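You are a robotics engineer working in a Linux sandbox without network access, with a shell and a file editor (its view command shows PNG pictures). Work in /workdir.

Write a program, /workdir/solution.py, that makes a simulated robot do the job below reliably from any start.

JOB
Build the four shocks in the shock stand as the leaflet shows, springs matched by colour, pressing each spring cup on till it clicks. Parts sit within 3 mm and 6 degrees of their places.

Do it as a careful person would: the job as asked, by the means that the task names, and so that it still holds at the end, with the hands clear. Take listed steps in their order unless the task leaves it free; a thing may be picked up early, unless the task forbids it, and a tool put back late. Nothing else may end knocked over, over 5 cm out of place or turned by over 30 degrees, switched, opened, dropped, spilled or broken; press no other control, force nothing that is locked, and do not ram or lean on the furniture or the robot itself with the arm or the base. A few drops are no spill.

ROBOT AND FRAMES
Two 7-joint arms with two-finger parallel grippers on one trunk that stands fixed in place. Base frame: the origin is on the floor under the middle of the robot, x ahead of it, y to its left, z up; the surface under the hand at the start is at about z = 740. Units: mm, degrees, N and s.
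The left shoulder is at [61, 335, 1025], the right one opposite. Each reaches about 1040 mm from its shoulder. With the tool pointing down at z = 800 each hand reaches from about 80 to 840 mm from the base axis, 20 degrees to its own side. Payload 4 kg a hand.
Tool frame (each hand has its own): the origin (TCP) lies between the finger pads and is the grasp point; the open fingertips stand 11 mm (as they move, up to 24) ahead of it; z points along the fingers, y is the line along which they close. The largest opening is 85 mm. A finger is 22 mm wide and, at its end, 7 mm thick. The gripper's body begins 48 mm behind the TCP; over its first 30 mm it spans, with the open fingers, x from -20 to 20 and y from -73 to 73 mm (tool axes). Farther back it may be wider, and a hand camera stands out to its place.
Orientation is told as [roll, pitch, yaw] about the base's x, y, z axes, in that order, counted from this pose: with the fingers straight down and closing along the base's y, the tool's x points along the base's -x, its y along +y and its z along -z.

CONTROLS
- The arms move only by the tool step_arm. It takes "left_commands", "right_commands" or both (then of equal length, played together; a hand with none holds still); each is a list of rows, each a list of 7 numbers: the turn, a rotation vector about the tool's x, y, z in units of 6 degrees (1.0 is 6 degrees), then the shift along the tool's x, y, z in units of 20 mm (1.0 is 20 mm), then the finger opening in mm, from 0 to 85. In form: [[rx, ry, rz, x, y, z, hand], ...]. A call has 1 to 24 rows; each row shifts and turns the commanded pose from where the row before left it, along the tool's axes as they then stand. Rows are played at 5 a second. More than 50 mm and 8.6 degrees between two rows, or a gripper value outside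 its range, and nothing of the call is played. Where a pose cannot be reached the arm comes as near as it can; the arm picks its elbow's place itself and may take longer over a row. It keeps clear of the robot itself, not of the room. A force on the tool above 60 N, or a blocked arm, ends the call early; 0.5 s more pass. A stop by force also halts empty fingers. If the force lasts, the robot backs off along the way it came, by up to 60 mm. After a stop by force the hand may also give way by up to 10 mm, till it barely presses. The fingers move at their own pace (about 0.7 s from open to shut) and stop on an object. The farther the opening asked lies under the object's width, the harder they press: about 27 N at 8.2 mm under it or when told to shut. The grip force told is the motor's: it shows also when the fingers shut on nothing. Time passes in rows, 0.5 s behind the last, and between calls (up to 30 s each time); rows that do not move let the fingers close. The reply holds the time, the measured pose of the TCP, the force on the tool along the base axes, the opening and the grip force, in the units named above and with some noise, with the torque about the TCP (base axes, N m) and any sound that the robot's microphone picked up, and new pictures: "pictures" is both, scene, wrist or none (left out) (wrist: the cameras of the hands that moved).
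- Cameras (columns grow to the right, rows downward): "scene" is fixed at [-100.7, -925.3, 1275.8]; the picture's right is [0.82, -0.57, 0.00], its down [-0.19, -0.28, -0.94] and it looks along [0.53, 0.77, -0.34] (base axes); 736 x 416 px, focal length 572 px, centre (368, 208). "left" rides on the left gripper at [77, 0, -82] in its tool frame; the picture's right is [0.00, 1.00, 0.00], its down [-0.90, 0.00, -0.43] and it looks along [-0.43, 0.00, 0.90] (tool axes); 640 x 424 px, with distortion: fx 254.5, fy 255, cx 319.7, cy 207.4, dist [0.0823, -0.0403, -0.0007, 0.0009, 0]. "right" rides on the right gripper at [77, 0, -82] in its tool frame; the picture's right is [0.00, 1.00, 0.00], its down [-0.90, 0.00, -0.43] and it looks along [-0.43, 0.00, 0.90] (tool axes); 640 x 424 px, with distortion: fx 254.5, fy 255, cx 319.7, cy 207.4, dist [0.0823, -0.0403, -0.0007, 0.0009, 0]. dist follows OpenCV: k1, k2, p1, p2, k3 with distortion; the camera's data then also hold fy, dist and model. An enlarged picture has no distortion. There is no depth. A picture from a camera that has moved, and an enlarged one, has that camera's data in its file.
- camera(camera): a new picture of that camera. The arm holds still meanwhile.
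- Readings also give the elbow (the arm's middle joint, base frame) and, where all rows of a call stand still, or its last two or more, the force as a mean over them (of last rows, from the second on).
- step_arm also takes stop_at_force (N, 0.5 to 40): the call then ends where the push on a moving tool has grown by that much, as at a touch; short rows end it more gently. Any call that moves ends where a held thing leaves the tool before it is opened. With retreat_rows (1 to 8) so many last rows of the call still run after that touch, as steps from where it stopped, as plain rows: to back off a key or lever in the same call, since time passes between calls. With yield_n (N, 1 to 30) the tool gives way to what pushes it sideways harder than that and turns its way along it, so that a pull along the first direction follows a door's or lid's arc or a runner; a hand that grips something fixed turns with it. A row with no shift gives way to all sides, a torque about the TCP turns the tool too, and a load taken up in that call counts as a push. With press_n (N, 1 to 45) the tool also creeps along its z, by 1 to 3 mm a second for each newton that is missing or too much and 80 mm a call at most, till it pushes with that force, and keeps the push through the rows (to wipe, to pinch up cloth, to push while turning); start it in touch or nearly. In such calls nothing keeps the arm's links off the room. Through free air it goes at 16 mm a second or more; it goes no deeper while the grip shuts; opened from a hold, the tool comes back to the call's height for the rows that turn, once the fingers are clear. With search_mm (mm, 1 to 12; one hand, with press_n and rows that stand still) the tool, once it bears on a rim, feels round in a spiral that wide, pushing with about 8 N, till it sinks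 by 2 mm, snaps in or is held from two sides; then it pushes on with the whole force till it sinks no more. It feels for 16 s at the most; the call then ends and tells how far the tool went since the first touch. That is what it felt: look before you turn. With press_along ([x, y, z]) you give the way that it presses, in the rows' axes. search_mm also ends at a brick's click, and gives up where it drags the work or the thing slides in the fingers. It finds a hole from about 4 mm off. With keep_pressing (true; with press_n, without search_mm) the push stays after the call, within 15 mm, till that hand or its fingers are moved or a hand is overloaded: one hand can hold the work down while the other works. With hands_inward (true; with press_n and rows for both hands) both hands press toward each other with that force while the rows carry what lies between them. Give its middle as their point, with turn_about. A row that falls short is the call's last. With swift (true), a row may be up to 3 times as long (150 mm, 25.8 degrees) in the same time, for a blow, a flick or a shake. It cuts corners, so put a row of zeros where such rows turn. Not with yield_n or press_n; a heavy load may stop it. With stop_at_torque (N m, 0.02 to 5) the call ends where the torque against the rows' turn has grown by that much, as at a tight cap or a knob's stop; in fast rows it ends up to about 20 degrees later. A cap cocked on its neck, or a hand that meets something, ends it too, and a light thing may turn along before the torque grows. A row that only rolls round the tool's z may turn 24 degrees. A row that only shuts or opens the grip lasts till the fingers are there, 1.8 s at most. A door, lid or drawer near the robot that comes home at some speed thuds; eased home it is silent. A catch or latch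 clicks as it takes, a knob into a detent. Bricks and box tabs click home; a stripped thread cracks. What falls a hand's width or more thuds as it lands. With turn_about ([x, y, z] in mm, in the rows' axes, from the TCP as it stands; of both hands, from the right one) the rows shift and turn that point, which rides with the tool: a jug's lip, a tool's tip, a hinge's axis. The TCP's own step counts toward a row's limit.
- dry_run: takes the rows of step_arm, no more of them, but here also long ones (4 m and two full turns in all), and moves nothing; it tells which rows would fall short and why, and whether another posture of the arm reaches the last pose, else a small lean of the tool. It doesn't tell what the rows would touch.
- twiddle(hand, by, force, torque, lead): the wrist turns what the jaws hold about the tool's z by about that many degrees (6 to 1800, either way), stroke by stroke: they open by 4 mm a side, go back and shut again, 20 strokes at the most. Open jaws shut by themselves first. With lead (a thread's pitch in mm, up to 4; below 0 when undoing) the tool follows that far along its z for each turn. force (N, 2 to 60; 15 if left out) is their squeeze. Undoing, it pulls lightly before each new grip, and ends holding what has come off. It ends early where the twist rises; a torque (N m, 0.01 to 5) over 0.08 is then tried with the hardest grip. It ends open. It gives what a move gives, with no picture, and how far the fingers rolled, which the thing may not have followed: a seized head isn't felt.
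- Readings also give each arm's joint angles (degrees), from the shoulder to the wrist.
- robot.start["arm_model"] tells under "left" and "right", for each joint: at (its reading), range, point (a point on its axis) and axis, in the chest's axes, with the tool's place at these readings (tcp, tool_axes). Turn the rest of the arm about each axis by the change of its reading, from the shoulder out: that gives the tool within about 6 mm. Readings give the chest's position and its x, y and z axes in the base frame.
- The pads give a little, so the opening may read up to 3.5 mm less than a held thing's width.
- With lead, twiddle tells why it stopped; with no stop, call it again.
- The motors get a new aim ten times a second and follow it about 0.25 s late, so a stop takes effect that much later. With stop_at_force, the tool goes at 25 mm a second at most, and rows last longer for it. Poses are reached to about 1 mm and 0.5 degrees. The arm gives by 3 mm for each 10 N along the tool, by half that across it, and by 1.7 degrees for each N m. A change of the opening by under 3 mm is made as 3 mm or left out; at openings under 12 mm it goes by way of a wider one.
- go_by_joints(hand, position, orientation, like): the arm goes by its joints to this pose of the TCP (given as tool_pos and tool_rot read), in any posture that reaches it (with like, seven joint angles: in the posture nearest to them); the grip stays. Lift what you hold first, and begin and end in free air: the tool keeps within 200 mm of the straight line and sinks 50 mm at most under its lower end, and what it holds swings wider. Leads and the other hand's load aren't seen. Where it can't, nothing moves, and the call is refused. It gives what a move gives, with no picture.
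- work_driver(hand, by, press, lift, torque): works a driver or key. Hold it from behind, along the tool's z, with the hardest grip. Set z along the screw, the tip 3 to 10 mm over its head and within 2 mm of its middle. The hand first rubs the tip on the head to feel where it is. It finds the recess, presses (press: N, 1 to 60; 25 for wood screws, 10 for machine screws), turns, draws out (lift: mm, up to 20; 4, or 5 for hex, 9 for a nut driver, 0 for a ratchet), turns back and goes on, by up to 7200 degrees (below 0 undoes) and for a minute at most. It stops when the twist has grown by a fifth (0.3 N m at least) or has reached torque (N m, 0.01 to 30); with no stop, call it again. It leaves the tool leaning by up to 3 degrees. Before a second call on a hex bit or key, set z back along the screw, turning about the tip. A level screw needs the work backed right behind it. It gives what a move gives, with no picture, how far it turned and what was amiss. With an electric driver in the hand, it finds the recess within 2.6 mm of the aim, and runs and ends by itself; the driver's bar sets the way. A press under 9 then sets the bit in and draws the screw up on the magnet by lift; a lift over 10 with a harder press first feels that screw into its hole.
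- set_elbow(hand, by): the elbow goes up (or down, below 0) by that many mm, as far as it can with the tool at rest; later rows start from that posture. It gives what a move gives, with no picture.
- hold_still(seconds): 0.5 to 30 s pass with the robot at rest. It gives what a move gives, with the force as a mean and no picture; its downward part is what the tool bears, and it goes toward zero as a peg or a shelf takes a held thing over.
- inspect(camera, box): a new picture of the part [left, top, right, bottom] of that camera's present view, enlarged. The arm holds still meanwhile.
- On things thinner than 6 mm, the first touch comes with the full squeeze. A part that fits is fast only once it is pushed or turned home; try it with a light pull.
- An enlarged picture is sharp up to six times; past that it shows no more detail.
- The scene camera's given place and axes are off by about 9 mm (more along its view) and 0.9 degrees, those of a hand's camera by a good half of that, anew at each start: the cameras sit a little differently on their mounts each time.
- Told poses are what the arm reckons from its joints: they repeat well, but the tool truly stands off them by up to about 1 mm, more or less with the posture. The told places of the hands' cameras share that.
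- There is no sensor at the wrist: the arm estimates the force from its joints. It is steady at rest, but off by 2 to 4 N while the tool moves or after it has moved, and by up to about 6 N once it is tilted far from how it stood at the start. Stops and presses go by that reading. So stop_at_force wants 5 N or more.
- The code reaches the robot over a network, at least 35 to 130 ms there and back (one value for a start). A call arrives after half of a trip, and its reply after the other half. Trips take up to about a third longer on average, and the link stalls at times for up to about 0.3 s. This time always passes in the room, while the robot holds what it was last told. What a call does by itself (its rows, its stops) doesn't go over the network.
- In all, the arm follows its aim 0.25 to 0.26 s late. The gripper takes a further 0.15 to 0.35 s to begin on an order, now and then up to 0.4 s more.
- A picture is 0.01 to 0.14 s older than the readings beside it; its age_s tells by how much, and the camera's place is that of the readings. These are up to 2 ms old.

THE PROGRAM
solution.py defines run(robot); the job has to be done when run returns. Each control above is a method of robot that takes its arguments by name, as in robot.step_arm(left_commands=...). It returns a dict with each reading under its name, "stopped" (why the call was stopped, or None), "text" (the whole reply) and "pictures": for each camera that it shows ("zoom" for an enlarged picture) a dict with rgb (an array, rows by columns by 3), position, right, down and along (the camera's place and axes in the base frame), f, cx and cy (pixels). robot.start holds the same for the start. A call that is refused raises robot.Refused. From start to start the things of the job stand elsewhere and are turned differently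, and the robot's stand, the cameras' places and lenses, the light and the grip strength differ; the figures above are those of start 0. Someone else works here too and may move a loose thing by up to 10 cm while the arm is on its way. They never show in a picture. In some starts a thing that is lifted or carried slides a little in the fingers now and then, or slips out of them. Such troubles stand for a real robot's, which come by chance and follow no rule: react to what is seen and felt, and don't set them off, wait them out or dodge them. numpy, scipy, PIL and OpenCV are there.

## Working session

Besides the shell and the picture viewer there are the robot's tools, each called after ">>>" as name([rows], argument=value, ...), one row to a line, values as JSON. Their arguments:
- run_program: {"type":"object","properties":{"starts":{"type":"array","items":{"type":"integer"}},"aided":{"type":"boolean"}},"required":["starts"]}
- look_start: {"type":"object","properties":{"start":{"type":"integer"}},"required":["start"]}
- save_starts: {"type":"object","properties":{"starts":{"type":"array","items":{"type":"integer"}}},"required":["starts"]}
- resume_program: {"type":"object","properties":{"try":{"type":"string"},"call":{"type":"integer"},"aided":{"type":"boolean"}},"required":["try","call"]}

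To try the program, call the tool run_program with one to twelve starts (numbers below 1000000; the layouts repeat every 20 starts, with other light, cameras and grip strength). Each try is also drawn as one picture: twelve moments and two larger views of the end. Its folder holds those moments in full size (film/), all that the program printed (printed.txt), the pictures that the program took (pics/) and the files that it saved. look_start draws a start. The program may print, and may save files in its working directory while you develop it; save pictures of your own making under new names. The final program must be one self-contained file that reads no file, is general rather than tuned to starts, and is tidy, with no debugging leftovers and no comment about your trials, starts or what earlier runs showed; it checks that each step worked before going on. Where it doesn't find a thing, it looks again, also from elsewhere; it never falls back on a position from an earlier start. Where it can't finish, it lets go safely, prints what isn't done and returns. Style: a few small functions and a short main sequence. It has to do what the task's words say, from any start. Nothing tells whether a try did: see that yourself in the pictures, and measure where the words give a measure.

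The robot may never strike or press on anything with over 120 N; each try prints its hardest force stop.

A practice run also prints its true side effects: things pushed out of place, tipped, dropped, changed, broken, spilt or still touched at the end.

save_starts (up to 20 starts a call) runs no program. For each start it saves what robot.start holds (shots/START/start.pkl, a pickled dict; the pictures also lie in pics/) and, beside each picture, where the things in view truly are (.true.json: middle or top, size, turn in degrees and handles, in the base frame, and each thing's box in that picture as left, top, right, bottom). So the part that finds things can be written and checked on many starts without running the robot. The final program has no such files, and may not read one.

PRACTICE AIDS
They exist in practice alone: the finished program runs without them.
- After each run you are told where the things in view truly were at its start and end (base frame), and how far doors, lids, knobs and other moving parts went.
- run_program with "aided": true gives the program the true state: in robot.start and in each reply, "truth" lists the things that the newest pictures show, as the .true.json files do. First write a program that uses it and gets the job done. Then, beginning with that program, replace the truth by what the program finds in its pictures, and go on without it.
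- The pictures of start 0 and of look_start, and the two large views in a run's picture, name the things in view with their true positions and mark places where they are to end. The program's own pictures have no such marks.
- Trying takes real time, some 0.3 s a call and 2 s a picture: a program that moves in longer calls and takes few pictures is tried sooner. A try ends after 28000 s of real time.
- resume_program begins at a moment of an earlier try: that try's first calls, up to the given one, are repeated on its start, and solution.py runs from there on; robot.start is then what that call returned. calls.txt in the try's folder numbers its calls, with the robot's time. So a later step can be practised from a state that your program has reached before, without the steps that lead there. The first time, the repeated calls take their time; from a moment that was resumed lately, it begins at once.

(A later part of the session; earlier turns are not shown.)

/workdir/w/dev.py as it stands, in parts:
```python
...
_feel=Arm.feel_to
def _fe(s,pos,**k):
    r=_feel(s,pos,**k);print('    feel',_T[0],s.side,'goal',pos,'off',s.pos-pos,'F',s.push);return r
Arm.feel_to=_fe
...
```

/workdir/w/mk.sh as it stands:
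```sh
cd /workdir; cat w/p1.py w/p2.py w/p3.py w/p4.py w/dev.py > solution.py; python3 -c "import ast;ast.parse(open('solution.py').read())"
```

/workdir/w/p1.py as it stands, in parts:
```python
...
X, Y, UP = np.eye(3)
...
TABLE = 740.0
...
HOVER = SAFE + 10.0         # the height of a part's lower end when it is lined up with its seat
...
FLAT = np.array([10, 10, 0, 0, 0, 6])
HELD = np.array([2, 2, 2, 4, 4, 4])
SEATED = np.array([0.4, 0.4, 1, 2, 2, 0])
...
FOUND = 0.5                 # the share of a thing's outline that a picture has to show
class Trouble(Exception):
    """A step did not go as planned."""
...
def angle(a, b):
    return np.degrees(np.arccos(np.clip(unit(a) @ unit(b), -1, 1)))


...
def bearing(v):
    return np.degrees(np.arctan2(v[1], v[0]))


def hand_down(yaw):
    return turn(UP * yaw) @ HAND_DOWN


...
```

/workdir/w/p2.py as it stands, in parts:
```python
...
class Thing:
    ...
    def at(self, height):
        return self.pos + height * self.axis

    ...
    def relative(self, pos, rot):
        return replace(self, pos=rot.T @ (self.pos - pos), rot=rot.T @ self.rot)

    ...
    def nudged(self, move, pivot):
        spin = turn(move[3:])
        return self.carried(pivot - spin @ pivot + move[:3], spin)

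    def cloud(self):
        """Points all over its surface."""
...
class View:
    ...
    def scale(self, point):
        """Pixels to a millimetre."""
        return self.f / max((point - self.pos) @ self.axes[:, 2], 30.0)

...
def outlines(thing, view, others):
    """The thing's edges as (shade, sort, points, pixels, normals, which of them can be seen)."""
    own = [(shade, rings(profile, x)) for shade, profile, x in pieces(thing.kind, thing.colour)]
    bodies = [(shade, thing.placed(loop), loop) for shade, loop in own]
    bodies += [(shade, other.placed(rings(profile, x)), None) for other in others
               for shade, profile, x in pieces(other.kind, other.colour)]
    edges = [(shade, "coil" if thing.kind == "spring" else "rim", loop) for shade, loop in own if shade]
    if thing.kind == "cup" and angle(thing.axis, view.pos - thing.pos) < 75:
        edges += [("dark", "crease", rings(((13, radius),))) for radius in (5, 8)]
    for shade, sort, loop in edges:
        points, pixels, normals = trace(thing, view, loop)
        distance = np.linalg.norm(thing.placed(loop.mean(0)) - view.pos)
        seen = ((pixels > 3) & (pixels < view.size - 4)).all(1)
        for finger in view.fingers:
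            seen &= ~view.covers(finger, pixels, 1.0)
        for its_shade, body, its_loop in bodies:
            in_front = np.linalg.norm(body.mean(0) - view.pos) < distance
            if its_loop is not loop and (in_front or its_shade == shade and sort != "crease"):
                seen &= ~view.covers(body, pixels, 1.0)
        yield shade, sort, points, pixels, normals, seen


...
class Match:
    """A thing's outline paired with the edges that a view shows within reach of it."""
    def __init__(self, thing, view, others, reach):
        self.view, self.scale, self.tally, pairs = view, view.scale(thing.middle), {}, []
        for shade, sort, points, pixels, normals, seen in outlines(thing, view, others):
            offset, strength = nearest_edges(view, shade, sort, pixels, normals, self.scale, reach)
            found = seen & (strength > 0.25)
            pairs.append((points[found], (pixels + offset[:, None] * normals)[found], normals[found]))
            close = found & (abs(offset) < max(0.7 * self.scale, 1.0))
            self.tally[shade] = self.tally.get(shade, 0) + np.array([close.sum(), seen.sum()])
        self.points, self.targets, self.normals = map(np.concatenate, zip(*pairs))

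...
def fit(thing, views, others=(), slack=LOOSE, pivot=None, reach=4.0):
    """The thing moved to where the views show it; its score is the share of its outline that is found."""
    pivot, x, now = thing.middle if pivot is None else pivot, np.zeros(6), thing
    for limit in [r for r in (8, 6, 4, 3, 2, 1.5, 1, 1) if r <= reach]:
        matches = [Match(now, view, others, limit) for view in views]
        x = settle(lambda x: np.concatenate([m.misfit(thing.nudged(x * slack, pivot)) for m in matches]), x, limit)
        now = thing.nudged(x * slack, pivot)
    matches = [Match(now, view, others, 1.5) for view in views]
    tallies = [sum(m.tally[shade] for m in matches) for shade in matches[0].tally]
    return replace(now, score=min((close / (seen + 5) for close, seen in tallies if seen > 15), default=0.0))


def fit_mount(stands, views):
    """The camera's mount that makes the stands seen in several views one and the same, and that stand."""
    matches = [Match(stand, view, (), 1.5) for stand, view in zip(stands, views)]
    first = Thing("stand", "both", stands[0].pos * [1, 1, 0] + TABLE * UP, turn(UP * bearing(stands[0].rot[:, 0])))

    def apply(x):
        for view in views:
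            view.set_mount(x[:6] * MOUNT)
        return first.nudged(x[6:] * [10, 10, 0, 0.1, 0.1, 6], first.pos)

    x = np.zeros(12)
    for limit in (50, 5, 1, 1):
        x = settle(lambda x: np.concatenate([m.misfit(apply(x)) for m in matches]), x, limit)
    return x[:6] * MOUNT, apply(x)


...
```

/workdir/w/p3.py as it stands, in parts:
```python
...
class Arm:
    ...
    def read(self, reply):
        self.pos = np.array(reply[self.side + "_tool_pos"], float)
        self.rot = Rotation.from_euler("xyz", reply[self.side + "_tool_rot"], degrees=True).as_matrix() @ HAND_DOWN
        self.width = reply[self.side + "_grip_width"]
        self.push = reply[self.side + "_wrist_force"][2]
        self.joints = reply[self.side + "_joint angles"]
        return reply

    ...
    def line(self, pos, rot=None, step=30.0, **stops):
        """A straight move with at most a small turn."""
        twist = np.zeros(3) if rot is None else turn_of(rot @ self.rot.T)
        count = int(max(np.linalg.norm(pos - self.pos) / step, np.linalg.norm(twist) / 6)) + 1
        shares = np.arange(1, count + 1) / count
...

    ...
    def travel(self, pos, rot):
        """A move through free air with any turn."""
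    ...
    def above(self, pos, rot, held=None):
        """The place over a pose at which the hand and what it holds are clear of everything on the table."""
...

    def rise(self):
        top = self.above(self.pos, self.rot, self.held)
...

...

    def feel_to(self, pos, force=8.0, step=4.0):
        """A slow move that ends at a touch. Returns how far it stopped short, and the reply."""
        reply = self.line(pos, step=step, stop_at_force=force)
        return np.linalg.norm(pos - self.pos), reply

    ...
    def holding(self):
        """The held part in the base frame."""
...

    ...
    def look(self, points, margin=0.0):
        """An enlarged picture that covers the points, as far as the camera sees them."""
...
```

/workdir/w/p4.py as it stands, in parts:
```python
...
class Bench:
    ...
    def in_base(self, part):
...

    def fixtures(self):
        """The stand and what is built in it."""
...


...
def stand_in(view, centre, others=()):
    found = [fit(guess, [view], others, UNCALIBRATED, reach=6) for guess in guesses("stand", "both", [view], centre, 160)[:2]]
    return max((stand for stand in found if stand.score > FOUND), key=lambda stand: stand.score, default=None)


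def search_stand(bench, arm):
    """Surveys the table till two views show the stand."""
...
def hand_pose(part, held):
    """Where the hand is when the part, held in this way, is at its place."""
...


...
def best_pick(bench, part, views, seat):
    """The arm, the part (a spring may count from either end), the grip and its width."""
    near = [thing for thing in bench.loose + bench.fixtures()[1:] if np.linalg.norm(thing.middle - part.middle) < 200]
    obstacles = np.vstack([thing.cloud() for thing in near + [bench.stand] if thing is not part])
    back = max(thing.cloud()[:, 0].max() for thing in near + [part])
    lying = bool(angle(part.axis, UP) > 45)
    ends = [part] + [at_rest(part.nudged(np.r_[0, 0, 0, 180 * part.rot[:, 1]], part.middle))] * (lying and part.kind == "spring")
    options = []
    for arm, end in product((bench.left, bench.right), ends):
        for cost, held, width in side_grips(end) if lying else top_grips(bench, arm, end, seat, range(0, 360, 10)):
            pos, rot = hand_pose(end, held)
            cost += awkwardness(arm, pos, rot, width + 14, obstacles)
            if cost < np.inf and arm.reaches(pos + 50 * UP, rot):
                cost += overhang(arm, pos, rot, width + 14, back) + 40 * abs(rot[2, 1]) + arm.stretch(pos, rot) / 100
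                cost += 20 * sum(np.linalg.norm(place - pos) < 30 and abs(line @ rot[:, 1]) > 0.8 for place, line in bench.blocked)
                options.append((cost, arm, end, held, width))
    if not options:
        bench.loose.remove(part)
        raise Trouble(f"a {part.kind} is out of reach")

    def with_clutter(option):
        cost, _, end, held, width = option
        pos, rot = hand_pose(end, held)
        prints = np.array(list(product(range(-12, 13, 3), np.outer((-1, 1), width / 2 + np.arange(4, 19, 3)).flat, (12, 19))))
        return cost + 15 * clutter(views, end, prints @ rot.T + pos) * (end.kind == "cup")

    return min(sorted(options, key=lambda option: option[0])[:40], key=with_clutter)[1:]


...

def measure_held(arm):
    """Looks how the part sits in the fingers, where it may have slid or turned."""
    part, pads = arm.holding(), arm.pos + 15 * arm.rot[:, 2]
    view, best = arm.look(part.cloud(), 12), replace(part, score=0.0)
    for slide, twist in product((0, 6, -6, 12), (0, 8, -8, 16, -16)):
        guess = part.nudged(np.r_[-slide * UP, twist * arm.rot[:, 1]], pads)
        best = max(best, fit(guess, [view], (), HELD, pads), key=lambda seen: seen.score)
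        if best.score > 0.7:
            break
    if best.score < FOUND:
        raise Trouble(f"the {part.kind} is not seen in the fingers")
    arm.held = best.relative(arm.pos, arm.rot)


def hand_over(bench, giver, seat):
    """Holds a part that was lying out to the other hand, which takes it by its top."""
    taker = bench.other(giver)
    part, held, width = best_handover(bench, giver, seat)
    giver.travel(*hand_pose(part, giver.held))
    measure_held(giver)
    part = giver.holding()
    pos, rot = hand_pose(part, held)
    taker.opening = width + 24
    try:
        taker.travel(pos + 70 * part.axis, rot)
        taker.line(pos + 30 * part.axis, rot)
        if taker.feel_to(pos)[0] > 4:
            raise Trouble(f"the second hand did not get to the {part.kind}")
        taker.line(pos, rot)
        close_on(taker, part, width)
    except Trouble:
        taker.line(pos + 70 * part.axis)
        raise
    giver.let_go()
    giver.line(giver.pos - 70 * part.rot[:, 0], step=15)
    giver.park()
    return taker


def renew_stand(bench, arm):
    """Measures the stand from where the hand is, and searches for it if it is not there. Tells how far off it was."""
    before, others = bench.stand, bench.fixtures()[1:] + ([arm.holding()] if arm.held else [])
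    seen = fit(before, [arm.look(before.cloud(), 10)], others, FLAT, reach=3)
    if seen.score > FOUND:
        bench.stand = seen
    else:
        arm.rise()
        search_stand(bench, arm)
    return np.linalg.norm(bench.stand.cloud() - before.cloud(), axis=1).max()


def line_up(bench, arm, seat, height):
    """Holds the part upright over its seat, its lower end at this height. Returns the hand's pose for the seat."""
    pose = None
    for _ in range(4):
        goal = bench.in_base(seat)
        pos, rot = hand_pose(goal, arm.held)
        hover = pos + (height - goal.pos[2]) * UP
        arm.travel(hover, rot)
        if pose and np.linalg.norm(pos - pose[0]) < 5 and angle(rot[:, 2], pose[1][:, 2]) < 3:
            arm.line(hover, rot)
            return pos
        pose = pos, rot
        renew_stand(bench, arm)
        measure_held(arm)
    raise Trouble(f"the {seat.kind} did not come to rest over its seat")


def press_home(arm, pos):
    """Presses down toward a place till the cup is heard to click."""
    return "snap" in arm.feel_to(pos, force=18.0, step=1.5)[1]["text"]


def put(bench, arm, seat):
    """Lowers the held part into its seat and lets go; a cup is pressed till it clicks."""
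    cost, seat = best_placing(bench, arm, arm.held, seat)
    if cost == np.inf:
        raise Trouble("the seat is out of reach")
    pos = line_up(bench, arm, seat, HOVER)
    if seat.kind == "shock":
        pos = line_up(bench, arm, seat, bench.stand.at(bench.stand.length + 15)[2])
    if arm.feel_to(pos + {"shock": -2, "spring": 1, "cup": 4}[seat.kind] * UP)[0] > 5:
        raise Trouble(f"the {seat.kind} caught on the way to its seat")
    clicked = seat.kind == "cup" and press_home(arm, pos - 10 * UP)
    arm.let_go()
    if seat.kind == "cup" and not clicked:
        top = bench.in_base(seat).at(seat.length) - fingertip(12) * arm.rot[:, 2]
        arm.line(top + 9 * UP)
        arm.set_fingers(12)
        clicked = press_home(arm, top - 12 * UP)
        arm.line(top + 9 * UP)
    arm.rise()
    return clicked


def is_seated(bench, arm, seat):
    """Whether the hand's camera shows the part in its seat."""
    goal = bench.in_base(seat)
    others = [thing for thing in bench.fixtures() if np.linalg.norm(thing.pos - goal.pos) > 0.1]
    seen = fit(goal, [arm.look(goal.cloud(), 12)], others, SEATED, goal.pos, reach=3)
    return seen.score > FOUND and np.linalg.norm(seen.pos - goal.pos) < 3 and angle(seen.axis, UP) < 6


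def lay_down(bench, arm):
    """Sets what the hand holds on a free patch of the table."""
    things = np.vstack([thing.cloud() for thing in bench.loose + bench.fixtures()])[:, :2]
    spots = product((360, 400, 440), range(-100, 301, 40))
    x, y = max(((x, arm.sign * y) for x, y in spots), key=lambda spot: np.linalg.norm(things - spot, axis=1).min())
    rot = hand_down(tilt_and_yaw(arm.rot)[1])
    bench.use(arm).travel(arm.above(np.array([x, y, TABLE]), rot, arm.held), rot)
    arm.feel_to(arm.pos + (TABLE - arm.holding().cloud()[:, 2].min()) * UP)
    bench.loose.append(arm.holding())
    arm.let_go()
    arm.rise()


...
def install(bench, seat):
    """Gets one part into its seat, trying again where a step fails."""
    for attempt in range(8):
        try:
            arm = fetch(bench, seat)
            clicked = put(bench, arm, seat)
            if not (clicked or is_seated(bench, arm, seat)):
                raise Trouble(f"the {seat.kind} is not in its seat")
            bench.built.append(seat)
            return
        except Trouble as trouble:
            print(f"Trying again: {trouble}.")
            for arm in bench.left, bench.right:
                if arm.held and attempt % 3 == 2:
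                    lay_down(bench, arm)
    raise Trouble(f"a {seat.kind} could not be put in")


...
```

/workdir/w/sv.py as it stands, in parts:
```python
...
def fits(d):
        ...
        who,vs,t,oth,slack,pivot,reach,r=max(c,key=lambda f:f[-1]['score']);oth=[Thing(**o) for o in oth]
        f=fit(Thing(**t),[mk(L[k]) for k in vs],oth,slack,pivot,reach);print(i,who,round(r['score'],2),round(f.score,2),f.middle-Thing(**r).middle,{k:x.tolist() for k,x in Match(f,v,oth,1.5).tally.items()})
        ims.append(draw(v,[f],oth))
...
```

View /workdir/w/a.png

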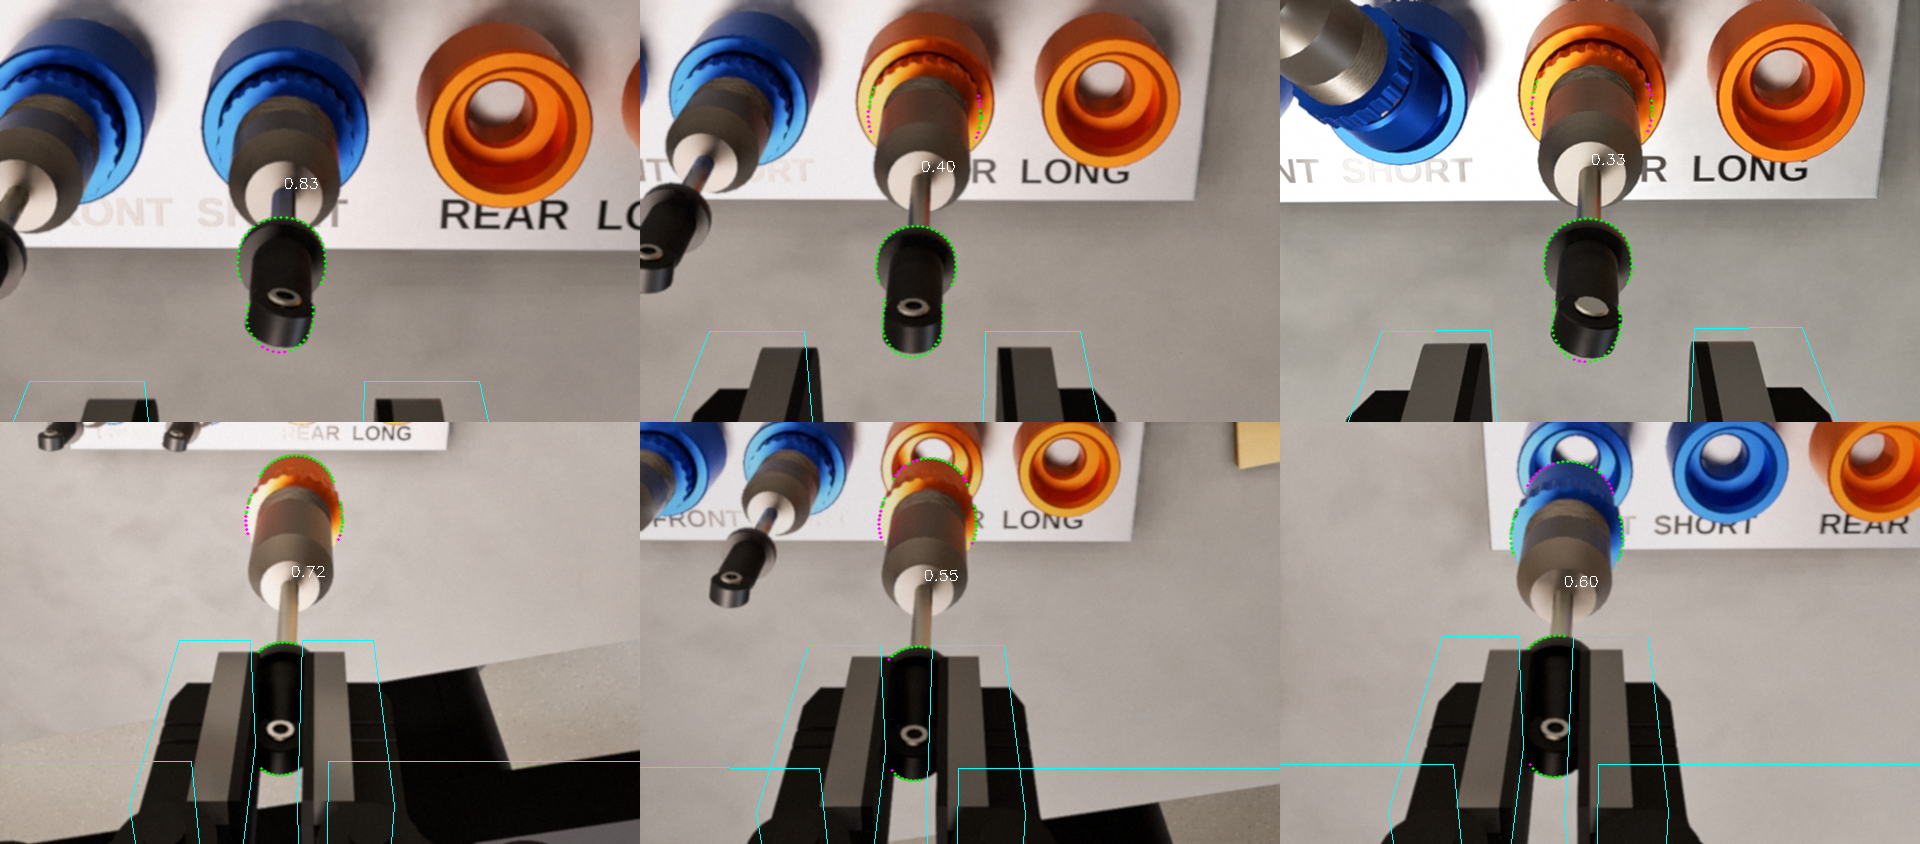

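```bash
cd /workdir/w; cat > ed.py <<'E'
def ed(f,*pairs):
    p=open('/workdir/w/'+f).read()
    for a,b in zip(pairs[::2],pairs[1::2]):
        assert p.count(a)==1,(f,p.count(a),a)
        p=p.replace(a,b)
    open('/workdir/w/'+f,'w').write(p)
def between(f,a,b,new):
    p=open('/workdir/w/'+f).read();i=p.index(a);j=p.index(b,i) if b else len(p)
    open('/workdir/w/'+f,'w').write(p[:i]+new+p[j:])
E
python3 - <<'E'
from ed import *
ed('p2.py','''            if its_loop is not loop and (in_front or its_shade == shade and sort != "crease"):''','''            alike = sort != "crease" and (its_shade == shade or {its_shade, shade} == {"warm", "orange"})
            if its_loop is not loop and (in_front or alike):''',
'''self.view, self.scale, self.tally, pairs = view, view.scale(thing.middle), {}, []''','''self.view, self.scale, self.close, self.seen, pairs = view, view.scale(thing.middle), 0, 0, []''',
'''            close = found & (abs(offset) < max(0.7 * self.scale, 1.0))
            self.tally[shade] = self.tally.get(shade, 0) + np.array([close.sum(), seen.sum()])
''','''            self.close += (found & (abs(offset) < max(0.7 * self.scale, 1.0))).sum()
            self.seen += seen.sum()
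''')
between('p2.py','    tallies = [','\n\ndef fit_mount','''    return replace(now, score=sum(m.close for m in matches) / (sum(m.seen for m in matches) + 5))
''')
ed('sv.py',",{k:x.tolist() for k,x in Match(f,v,oth,1.5).tally.items()}",",Match(f,v,oth,1.5).seen")
ed('p4.py','if stand.score > FOUND), key','if stand.score > FOUND + 0.1), key',
'''    if seen.score > FOUND:
        bench.stand = seen''','''    if seen.score > FOUND + 0.1:
        bench.stand = seen''',
'''    back = max(thing.cloud()[:, 0].max() for thing in near + [part])
''','''    on_board = part.cloud()[:, 2].min() > TABLE + 3
    back = max(bench.stand.pos[0], *(thing.cloud()[:, 0].max() + 60 * on_board for thing in near + [part]))
''',
'    measure_held(giver)','    measure_held(bench, giver)')
between('p4.py','def measure_held','def hand_over','''def measure_held(bench, arm):
    """Looks how the part sits in the fingers, where it may have slid or turned."""
    part, pads = arm.holding(), arm.pos + 15 * arm.rot[:, 2]
    view = arm.look(part.cloud(), 12)
    best = first = fit(part, [view], bench.fixtures(), HELD, pads)
    for slide, twist in product((0, 6, -6, 12), (0, 8, -8, 16, -16)) if first.score < 0.65 else ():
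        seen = fit(part.nudged(np.r_[-slide * UP, twist * arm.rot[:, 1]], pads), [view], bench.fixtures(), HELD, pads)
        if seen.score > max(best.score, first.score + 0.1):
            best = seen
    if best.score < 0.4:
        raise Trouble(f"the {part.kind} is not seen in the fingers")
    arm.held = best.relative(arm.pos, arm.rot)


''')
between('p4.py','def renew_stand','def press_home','''def renew_stand(bench, arm):
    """Measures the stand from where the hand is, and searches for it if it is not there."""
    others = bench.fixtures()[1:] + ([arm.holding()] if arm.held else [])
    seen = fit(bench.stand, [arm.look(bench.stand.cloud(), 10)], others, FLAT, reach=3)
    if seen.score > FOUND + 0.1:
        bench.stand = seen
    else:
        arm.rise()
        search_stand(bench, arm)


def line_up(bench, arm, seat):
    """Holds the part upright just over its seat, measuring both anew. Returns the hand's place for the seat."""
    for height in (HOVER, TABLE + 50) if seat.kind == "shock" else (HOVER,):
        for again in range(4):
            goal = bench.in_base(seat)
            pos, rot = hand_pose(goal, arm.held)
            hover = pos + (height - goal.pos[2]) * UP
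            if again and np.linalg.norm(hover - arm.pos) < 6 and angle(rot[:, 2], arm.rot[:, 2]) < 4:
                arm.line(hover, rot)
                break
            if height == HOVER:
                arm.travel(hover, rot)
            elif np.linalg.norm((hover - arm.pos)[:2]) > 20 or arm.feel_to(hover, rot)[0] > 5:
                raise Trouble("the way to the socket is not free")
            renew_stand(bench, arm)
            measure_held(bench, arm)
        else:
            raise Trouble(f"the {seat.kind} did not come to rest over its seat")
    return pos


''')
ed('p4.py','''    pos = line_up(bench, arm, seat, HOVER)
    if seat.kind == "shock":
        pos = line_up(bench, arm, seat, bench.stand.at(bench.stand.length + 15)[2])
''','''    pos = line_up(bench, arm, seat)
''','if not (clicked or is_seated(bench, arm, seat)):','if not is_seated(bench, arm, seat):')
between('p4.py','def is_seated','def lay_down','''def is_seated(bench, arm, seat):
    """Whether the hand's camera shows the part in its seat, from where it is or else from other sides."""
    for winding in None, 90, 210:
        if winding:
            rot = hand_down(bearing(bench.stand.pos - arm.shoulder) + arm.sign * winding)
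            arm.travel(arm.above(bench.in_base(seat).pos, rot), rot)
            renew_stand(bench, arm)
        goal = bench.in_base(seat)
        seen = fit(goal, [arm.look(goal.cloud(), 12)], bench.fixtures(), SEATED, goal.pos, reach=3)
        if seen.score > FOUND and np.linalg.norm(seen.pos - goal.pos) < 3 and angle(seen.axis, UP) < 6:
            return True
    return False


''')
ed('p3.py','''    def feel_to(self, pos, force=8.0, step=4.0):''','''    def feel_to(self, pos, rot=None, force=8.0, step=4.0):''','reply = self.line(pos, step=step, stop_at_force=force)','reply = self.line(pos, rot, step, stop_at_force=force)')
ed('dev.py','def _fe(s,pos,**k):\n    r=_feel(s,pos,**k)','def _fe(s,pos,*a,**k):\n    r=_feel(s,pos,*a,**k)')
E
python3 sv.py 009 33 42 61 39 41 23; bash mk.sh
```

```text
33 is_seated 0.83 0.83 [0. 0. 0.] 55
42 is_seated 0.4 0.93 [-0.   0.  -0.1] 63
61 is_seated 0.33 0.88 [-0.  -0.  -0.1] 64
39 measure_held 0.72 0.8 [0. 0. 0.] 60
41 measure_held 0.55 0.65 [0. 0. 0.] 60
23 measure_held 0.6 0.69 [0. 0. 0.] 60
```

>>> run_program(starts=[22,46,55,24], aided=true)

```text
start 22: the program ran to its end; ended at 621 s after 393 calls; force stops 0; side effects: none; picture: runs/010_start22/film.png
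truly, at the start (base frame, mm): shock stand middle [493.0, 53.0, 757.0], turned -101.0 degrees; short shock absorber middle [522.0, 406.0, 764.0], turned 80.0 degrees; long shock absorber middle [523.0, 359.0, 764.0], turned 80.0 degrees; long shock absorber middle [515.0, 313.0, 764.0], turned 80.0 degrees; short shock absorber middle [498.0, 270.0, 764.0], turned 80.0 degrees; long coil spring middle [571.0, -103.0, 782.0], turned 70.0 degrees; short coil spring middle [550.0, -147.0, 773.0], turned -90.0 degrees; short coil spring middle [550.0, -193.0, 773.0], turned -90.0 degrees; long coil spring middle [550.0, -239.0, 782.0], turned -90.0 degrees; spring cup middle [490.0, -101.0, 752.0], turned -90.0 degrees; spring cup middle [490.0, -147.0, 752.0], turned -90.0 degrees; spring cup middle [490.0, -193.0, 752.0], turned -90.0 degrees; spring cup middle [490.0, -239.0, 752.0], turned -90.0 degrees; notched board middle [520.0, 336.0, 752.0], turned -100.0 degrees; peg board middle [520.0, -170.0, 751.0], turned -90.0 degrees; leaflet middle [778.0, 112.0, 873.0], turned -82.0 degrees
truly, at the end (base frame, mm): shock stand middle [493.0, 53.0, 757.0], turned -101.0 degrees; short shock absorber middle [506.0, 118.0, 806.0], turned -109.0 degrees; long shock absorber middle [480.0, -12.0, 815.0], turned -97.0 degrees; long shock absorber middle [489.0, 32.0, 815.0], turned -101.0 degrees; short shock absorber middle [498.0, 75.0, 806.0], turned -100.0 degrees; long coil spring middle [481.0, -11.0, 820.0], turned 83.0 degrees; short coil spring middle [506.0, 118.0, 811.0], turned -66.0 degrees; short coil spring middle [498.0, 75.0, 811.0], turned -86.0 degrees; long coil spring middle [489.0, 32.0, 820.0], turned -67.0 degrees; spring cup middle [489.0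, 32.0, 860.0], turned -77.0 degrees; spring cup middle [498.0, 75.0, 842.0], turned -149.0 degrees; spring cup middle [506.0, 118.0, 842.0], turned -136.0 degrees; spring cup middle [480.0, -12.0, 860.0], turned -172.0 degrees; notched board middle [520.0, 336.0, 752.0], turned -100.0 degrees; peg board middle [520.0, -172.0, 751.0], turned -92.0 degrees; sensor plug middle [634.0, 585.0, 746.0], turned 90.0 degrees

start 46: the program ran to its end; ended at 534 s after 320 calls; force stops 0; side effects: none; picture: runs/010_start46/film.png
truly, at the start (base frame, mm): shock stand middle [553.0, 129.0, 757.0], turned 105.0 degrees; short shock absorber middle [483.0, 453.0, 764.0], turned 87.0 degrees; long shock absorber middle [490.0, 406.0, 764.0], turned 87.0 degrees; long shock absorber middle [487.0, 360.0, 764.0], turned 87.0 degrees; short shock absorber middle [475.0, 315.0, 764.0], turned 87.0 degrees; long coil spring middle [506.0, -48.0, 782.0], turned 10.0 degrees; short coil spring middle [550.0, -97.0, 773.0], turned -90.0 degrees; short coil spring middle [576.0, -143.0, 773.0], turned 38.0 degrees; long coil spring middle [618.0, -195.0, 752.0], turned 88.0 degrees; spring cup middle [457.0, -16.0, 749.0], turned -5.0 degrees; spring cup middle [490.0, -97.0, 752.0], turned -90.0 degrees; spring cup middle [490.0, -143.0, 752.0], turned -90.0 degrees; spring cup middle [490.0, -189.0, 752.0], turned -90.0 degrees; notched board middle [489.0, 383.0, 752.0], turned -93.0 degrees; peg board middle [520.0, -120.0, 751.0], turned -90.0 degrees; leaflet middle [783.0, 167.0, 873.0], turned -79.0 degrees
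truly, at the end (base frame, mm): shock stand middle [553.0, 129.0, 757.0], turned 105.0 degrees; short shock absorber middle [571.0, 65.0, 806.0], turned 104.0 degrees; long shock absorber middle [547.0, 150.0, 815.0], turned 168.0 degrees; long shock absorber middle [519.0, 351.0, 756.0], turned -13.0 degrees; short shock absorber middle [559.0, 107.0, 806.0], turned 95.0 degrees; long coil spring middle [506.0, -48.0, 782.0], turned 10.0 degrees; short coil spring middle [550.0, -97.0, 773.0], turned -90.0 degrees; short coil spring middle [576.0, -143.0, 773.0], turned 38.0 degrees; long coil spring middle [618.0, -195.0, 752.0], turned 88.0 degrees; spring cup middle [457.0, -16.0, 749.0], turned -5.0 degrees; spring cup middle [490.0, -97.0, 752.0], turned -90.0 degrees; spring cup middle [490.0, -143.0, 752.0], turned -90.0 degrees; spring cup middle [490.0, -189.0, 752.0], turned -90.0 degrees; notched board middle [488.0, 383.0, 752.0], turned -93.0 degrees; sensor plug middle [635.0, 635.0, 746.0], turned 90.0 degrees; peg board middle [520.0, -120.0, 751.0], turned -90.0 degrees
224 Trying again: the part left the fingers.
265 Trying again: the part left the fingers.
294 Trying again: the fingers did not close on the shock.
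399 Trying again: the part left the fingers.
436 Trying again: the fingers met something beside the shock.
452 Trying again: the fingers met something beside the shock.
468 Trying again: the fingers met something beside the shock.
482 Trying again: the fingers met something beside the shock.
499 Trying again: the fingers met something beside the shock.
514 Trying again: the fingers met something beside the shock.
529 Trying again: the fingers met something beside the shock.
529 Not done, 3 of 12 parts are in: a shock could not be put in.

start 55: the program ran to its end; ended at 1235 s after 557 calls; force stops 0; side effects: none; picture: runs/010_start55/film.png
truly, at the start (base frame, mm): shock stand middle [537.0, 133.0, 757.0], turned -82.0 degrees; short shock absorber middle [506.0, 460.0, 764.0], turned 84.0 degrees; long shock absorber middle [510.0, 413.0, 764.0], turned 84.0 degrees; long shock absorber middle [505.0, 367.0, 764.0], turned 84.0 degrees; short shock absorber middle [491.0, 322.0, 764.0], turned 84.0 degrees; long coil spring middle [660.0, -29.0, 752.0], turned 169.0 degrees; short coil spring middle [562.0, -125.0, 773.0], turned -95.0 degrees; short coil spring middle [558.0, -171.0, 773.0], turned -95.0 degrees; long coil spring middle [554.0, -216.0, 782.0], turned -95.0 degrees; spring cup middle [391.0, -48.0, 746.0], turned 96.0 degrees; spring cup middle [521.0, -110.0, 752.0], turned 92.0 degrees; spring cup middle [473.0, -148.0, 752.0], turned 127.0 degrees; spring cup middle [494.0, -211.0, 752.0], turned -95.0 degrees; notched board middle [508.0, 390.0, 752.0], turned -96.0 degrees; peg board middle [530.0, -145.0, 751.0], turned -95.0 degrees; leaflet middle [760.0, 207.0, 873.0], turned -86.0 degrees
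truly, at the end (base frame, mm): shock stand middle [537.0, 133.0, 757.0], turned -82.0 degrees; short shock absorber middle [534.0, 155.0, 806.0], turned 84.0 degrees; long shock absorber middle [510.0, 413.0, 764.0], turned 84.0 degrees; long shock absorber middle [505.0, 367.0, 764.0], turned 84.0 degrees; short shock absorber middle [528.0, 198.0, 806.0], turned -91.0 degrees; long coil spring middle [660.0, -29.0, 752.0], turned 169.0 degrees; short coil spring middle [562.0, -125.0, 773.0], turned -95.0 degrees; short coil spring middle [558.0, -171.0, 773.0], turned -95.0 degrees; long coil spring middle [554.0, -216.0, 782.0], turned -95.0 degrees; spring cup middle [391.0, -48.0, 746.0], turned 96.0 degrees; spring cup middle [521.0, -110.0, 752.0], turned 92.0 degrees; spring cup middle [473.0, -148.0, 752.0], turned 127.0 degrees; spring cup middle [494.0, -211.0, 752.0], turned -95.0 degrees; notched board middle [508.0, 389.0, 752.0], turned -96.0 degrees; peg board middle [530.0, -145.0, 751.0], turned -95.0 degrees; sensor plug middle [635.0, 635.0, 746.0], turned 90.0 degrees
196 Trying again: the shock caught on the way to its seat.
212 Trying again: the shock caught on the way to its seat.
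228 Trying again: the shock caught on the way to its seat.
399 Trying again: the part left the fingers.
502 Trying again: no blue shock was found.
612 Trying again: no blue shock was found.
721 Trying again: no blue shock was found.
842 Trying again: no blue shock was found.
978 Trying again: no blue shock was found.
1090 Trying again: no blue shock was found.
1224 Trying again: no blue shock was found.
1224 Not done, 1 of 12 parts are in: a shock could not be put in.

start 24: the program ran to its end; ended at 141 s after 77 calls; force stops 0; side effects: none; picture: runs/010_start24/film.png
truly, at the start (base frame, mm): shock stand middle [457.0, 59.0, 757.0], turned 133.0 degrees; short shock absorber middle [453.0, 359.0, 764.0], turned 92.0 degrees; long shock absorber middle [464.0, 314.0, 764.0], turned 92.0 degrees; long shock absorber middle [466.0, 268.0, 764.0], turned 92.0 degrees; short shock absorber middle [458.0, 222.0, 764.0], turned 92.0 degrees; long coil spring middle [506.0, -153.0, 782.0], turned -96.0 degrees; short coil spring middle [501.0, -199.0, 773.0], turned -96.0 degrees; short coil spring middle [527.0, -252.0, 773.0], turned -96.0 degrees; long coil spring middle [514.0, -294.0, 782.0], turned -25.0 degrees; spring cup middle [410.0, -132.0, 750.0], turned -145.0 degrees; spring cup middle [462.0, -167.0, 752.0], turned 121.0 degrees; spring cup middle [412.0, -232.0, 752.0], turned 143.0 degrees; spring cup middle [432.0, -284.0, 752.0], turned -96.0 degrees; peg board middle [469.0, -218.0, 751.0], turned -96.0 degrees; notched board middle [466.0, 291.0, 752.0], turned -88.0 degrees; leaflet middle [698.0, 73.0, 873.0], turned -92.0 degrees
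truly, at the end (base frame, mm): shock stand middle [457.0, 59.0, 757.0], turned 133.0 degrees; short shock absorber middle [453.0, 359.0, 764.0], turned 92.0 degrees; long shock absorber middle [464.0, 314.0, 764.0], turned 92.0 degrees; long shock absorber middle [466.0, 268.0, 764.0], turned 92.0 degrees; short shock absorber middle [458.0, 222.0, 764.0], turned 92.0 degrees; long coil spring middle [506.0, -153.0, 782.0], turned -96.0 degrees; short coil spring middle [501.0, -199.0, 773.0], turned -96.0 degrees; short coil spring middle [527.0, -252.0, 773.0], turned -96.0 degrees; long coil spring middle [514.0, -294.0, 782.0], turned -25.0 degrees; spring cup middle [410.0, -132.0, 750.0], turned -145.0 degrees; spring cup middle [462.0, -167.0, 752.0], turned 121.0 degrees; spring cup middle [412.0, -232.0, 752.0], turned 143.0 degrees; spring cup middle [432.0, -284.0, 752.0], turned -96.0 degrees; notched board middle [466.0, 291.0, 752.0], turned -88.0 degrees; peg board middle [469.0, -218.0, 751.0], turned -96.0 degrees; sensor plug middle [584.0, 535.0, 746.0], turned 90.0 degrees
134 Not done, 0 of 12 parts are in: the left camera could not be calibrated.
```

```bash
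cd /workdir; ls runs; wc -l w/p*.py w/dev.py; cat w/p1.py
```

```text
002_start2
003_start2
004_start2
005_start2
006_start12
006_start16
006_start24
006_start34
006_start46
006_start55
007_start24
008_start12
008_start16
008_start34
008_start46
008_start55
008_start70
009_start22
010_start22
010_start24
010_start46
010_start55
   96 w/p1.py
  321 w/p2.py
  155 w/p3.py
  442 w/p4.py
   42 w/plan.py
   60 w/dev.py
 1116 total
"""Builds four shocks in the shock stand: shocks into their sockets, springs on, cups pressed home.

The hand cameras are calibrated on the stand, and every part is found by fitting its model to pictures.
A part is put in from above; one that lies is picked up by one hand and taken by its top by the other.
Lengths are in mm, angles in degrees.
"""
from dataclasses import dataclass, replace
from functools import lru_cache
from itertools import product

import cv2
import numpy as np
from scipy.ndimage import gaussian_filter1d
from scipy.spatial.transform import Rotation

X, Y, UP = np.eye(3)
HAND_DOWN = np.diag([-1.0, 1.0, -1.0])
TABLE = 740.0
SAFE = TABLE + 152.0        # whatever travels stays above this height, clear of the built shocks
HOVER = SAFE + 10.0         # the height of a part's lower end when it is lined up with its seat
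MEETING = np.array([430.0, 0.0, 965.0])
WRIST = 309.5               # from the TCP back to the wrist's centre
REACH = 716.0               # from the shoulder to the wrist's centre, a little short of full stretch
QUARTER = np.array([[0.0, -1.0], [1.0, 0.0]])
CELL = 2.0                  # the grid on which things are searched for

SOCKETS = (("blue", -66), ("blue", -22), ("orange", 22), ("orange", 66))
LENGTH = {("shock", "blue"): 108, ("shock", "orange"): 126, ("spring", "blue"): 54, ("spring", "orange"): 72,
          ("cup", "dark"): 13, ("stand", "both"): 34}

# Width between the pads and where the fingertips come to, in the part's axes; heights under 0 count from its top.
TOP_GRIP = {"shock": (9.0, (0, 0, -19)), "spring": (24.2, (0, 0, -24)), "cup": (25.7, (0, 0, 1.5))}
SIDE_GRIP = {"shock": (19.1, (9.5, 0, 45)), "spring": (24.2, (9, 0, 14))}
FROM_SIDE = np.array([[0.0, 0.0, 1.0], [0.0, -1.0, 0.0], [1.0, 0.0, 0.0]])
LEANS = (0, -8, 8, -16, 16, -24, 24)

# How far a fit may shift a thing along x, y and z and turn it about them.
LOOSE = np.array([5, 5, 3, 8, 8, 8])
RESTING = np.array([4, 4, 0.7, 3, 3, 4])
FLAT = np.array([10, 10, 0, 0, 0, 6])
HELD = np.array([2, 2, 2, 4, 4, 4])
SEATED = np.array([0.4, 0.4, 1, 2, 2, 0])
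UNCALIBRATED = np.array([10, 10, 10, 1, 1, 6])
MOUNT = np.array([4, 4, 6, 0.6, 0.6, 0.6])
FOUND = 0.5                 # the share of a thing's outline that a picture has to show


class Trouble(Exception):
    """A step did not go as planned."""


# ---------------------------------------------------------------- geometry

def unit(v):
    return v / np.maximum(np.linalg.norm(v, axis=-1, keepdims=True), 1e-9)


def turn(rotvec):
    return Rotation.from_rotvec(rotvec, degrees=True).as_matrix()


def turn_of(matrix):
    return Rotation.from_matrix(matrix).as_rotvec(degrees=True)


def angle(a, b):
    return np.degrees(np.arccos(np.clip(unit(a) @ unit(b), -1, 1)))


def swing(a, b):
    """The shortest turn that takes direction a to direction b."""
    return unit(np.cross(a, b)) * angle(a, b)


def bearing(v):
    return np.degrees(np.arctan2(v[1], v[0]))


def hand_down(yaw):
    return turn(UP * yaw) @ HAND_DOWN


def tilt_and_yaw(rot):
    tilt = swing(-UP, rot[:, 2])
    return tilt, bearing(-turn(-tilt) @ rot[:, 0])


def fingertip(opening):
    """How far the fingertips stand ahead of the TCP."""
    return np.sqrt(57.5 ** 2 - (opening / 2 - 5.5) ** 2) - 33.0


def corners(boxes):
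    """The eight corners of each box, given by its middle and half sizes."""
    return boxes[:, None, 0] + boxes[:, None, 1] * np.array(list(product((-1, 1), repeat=3)))
```

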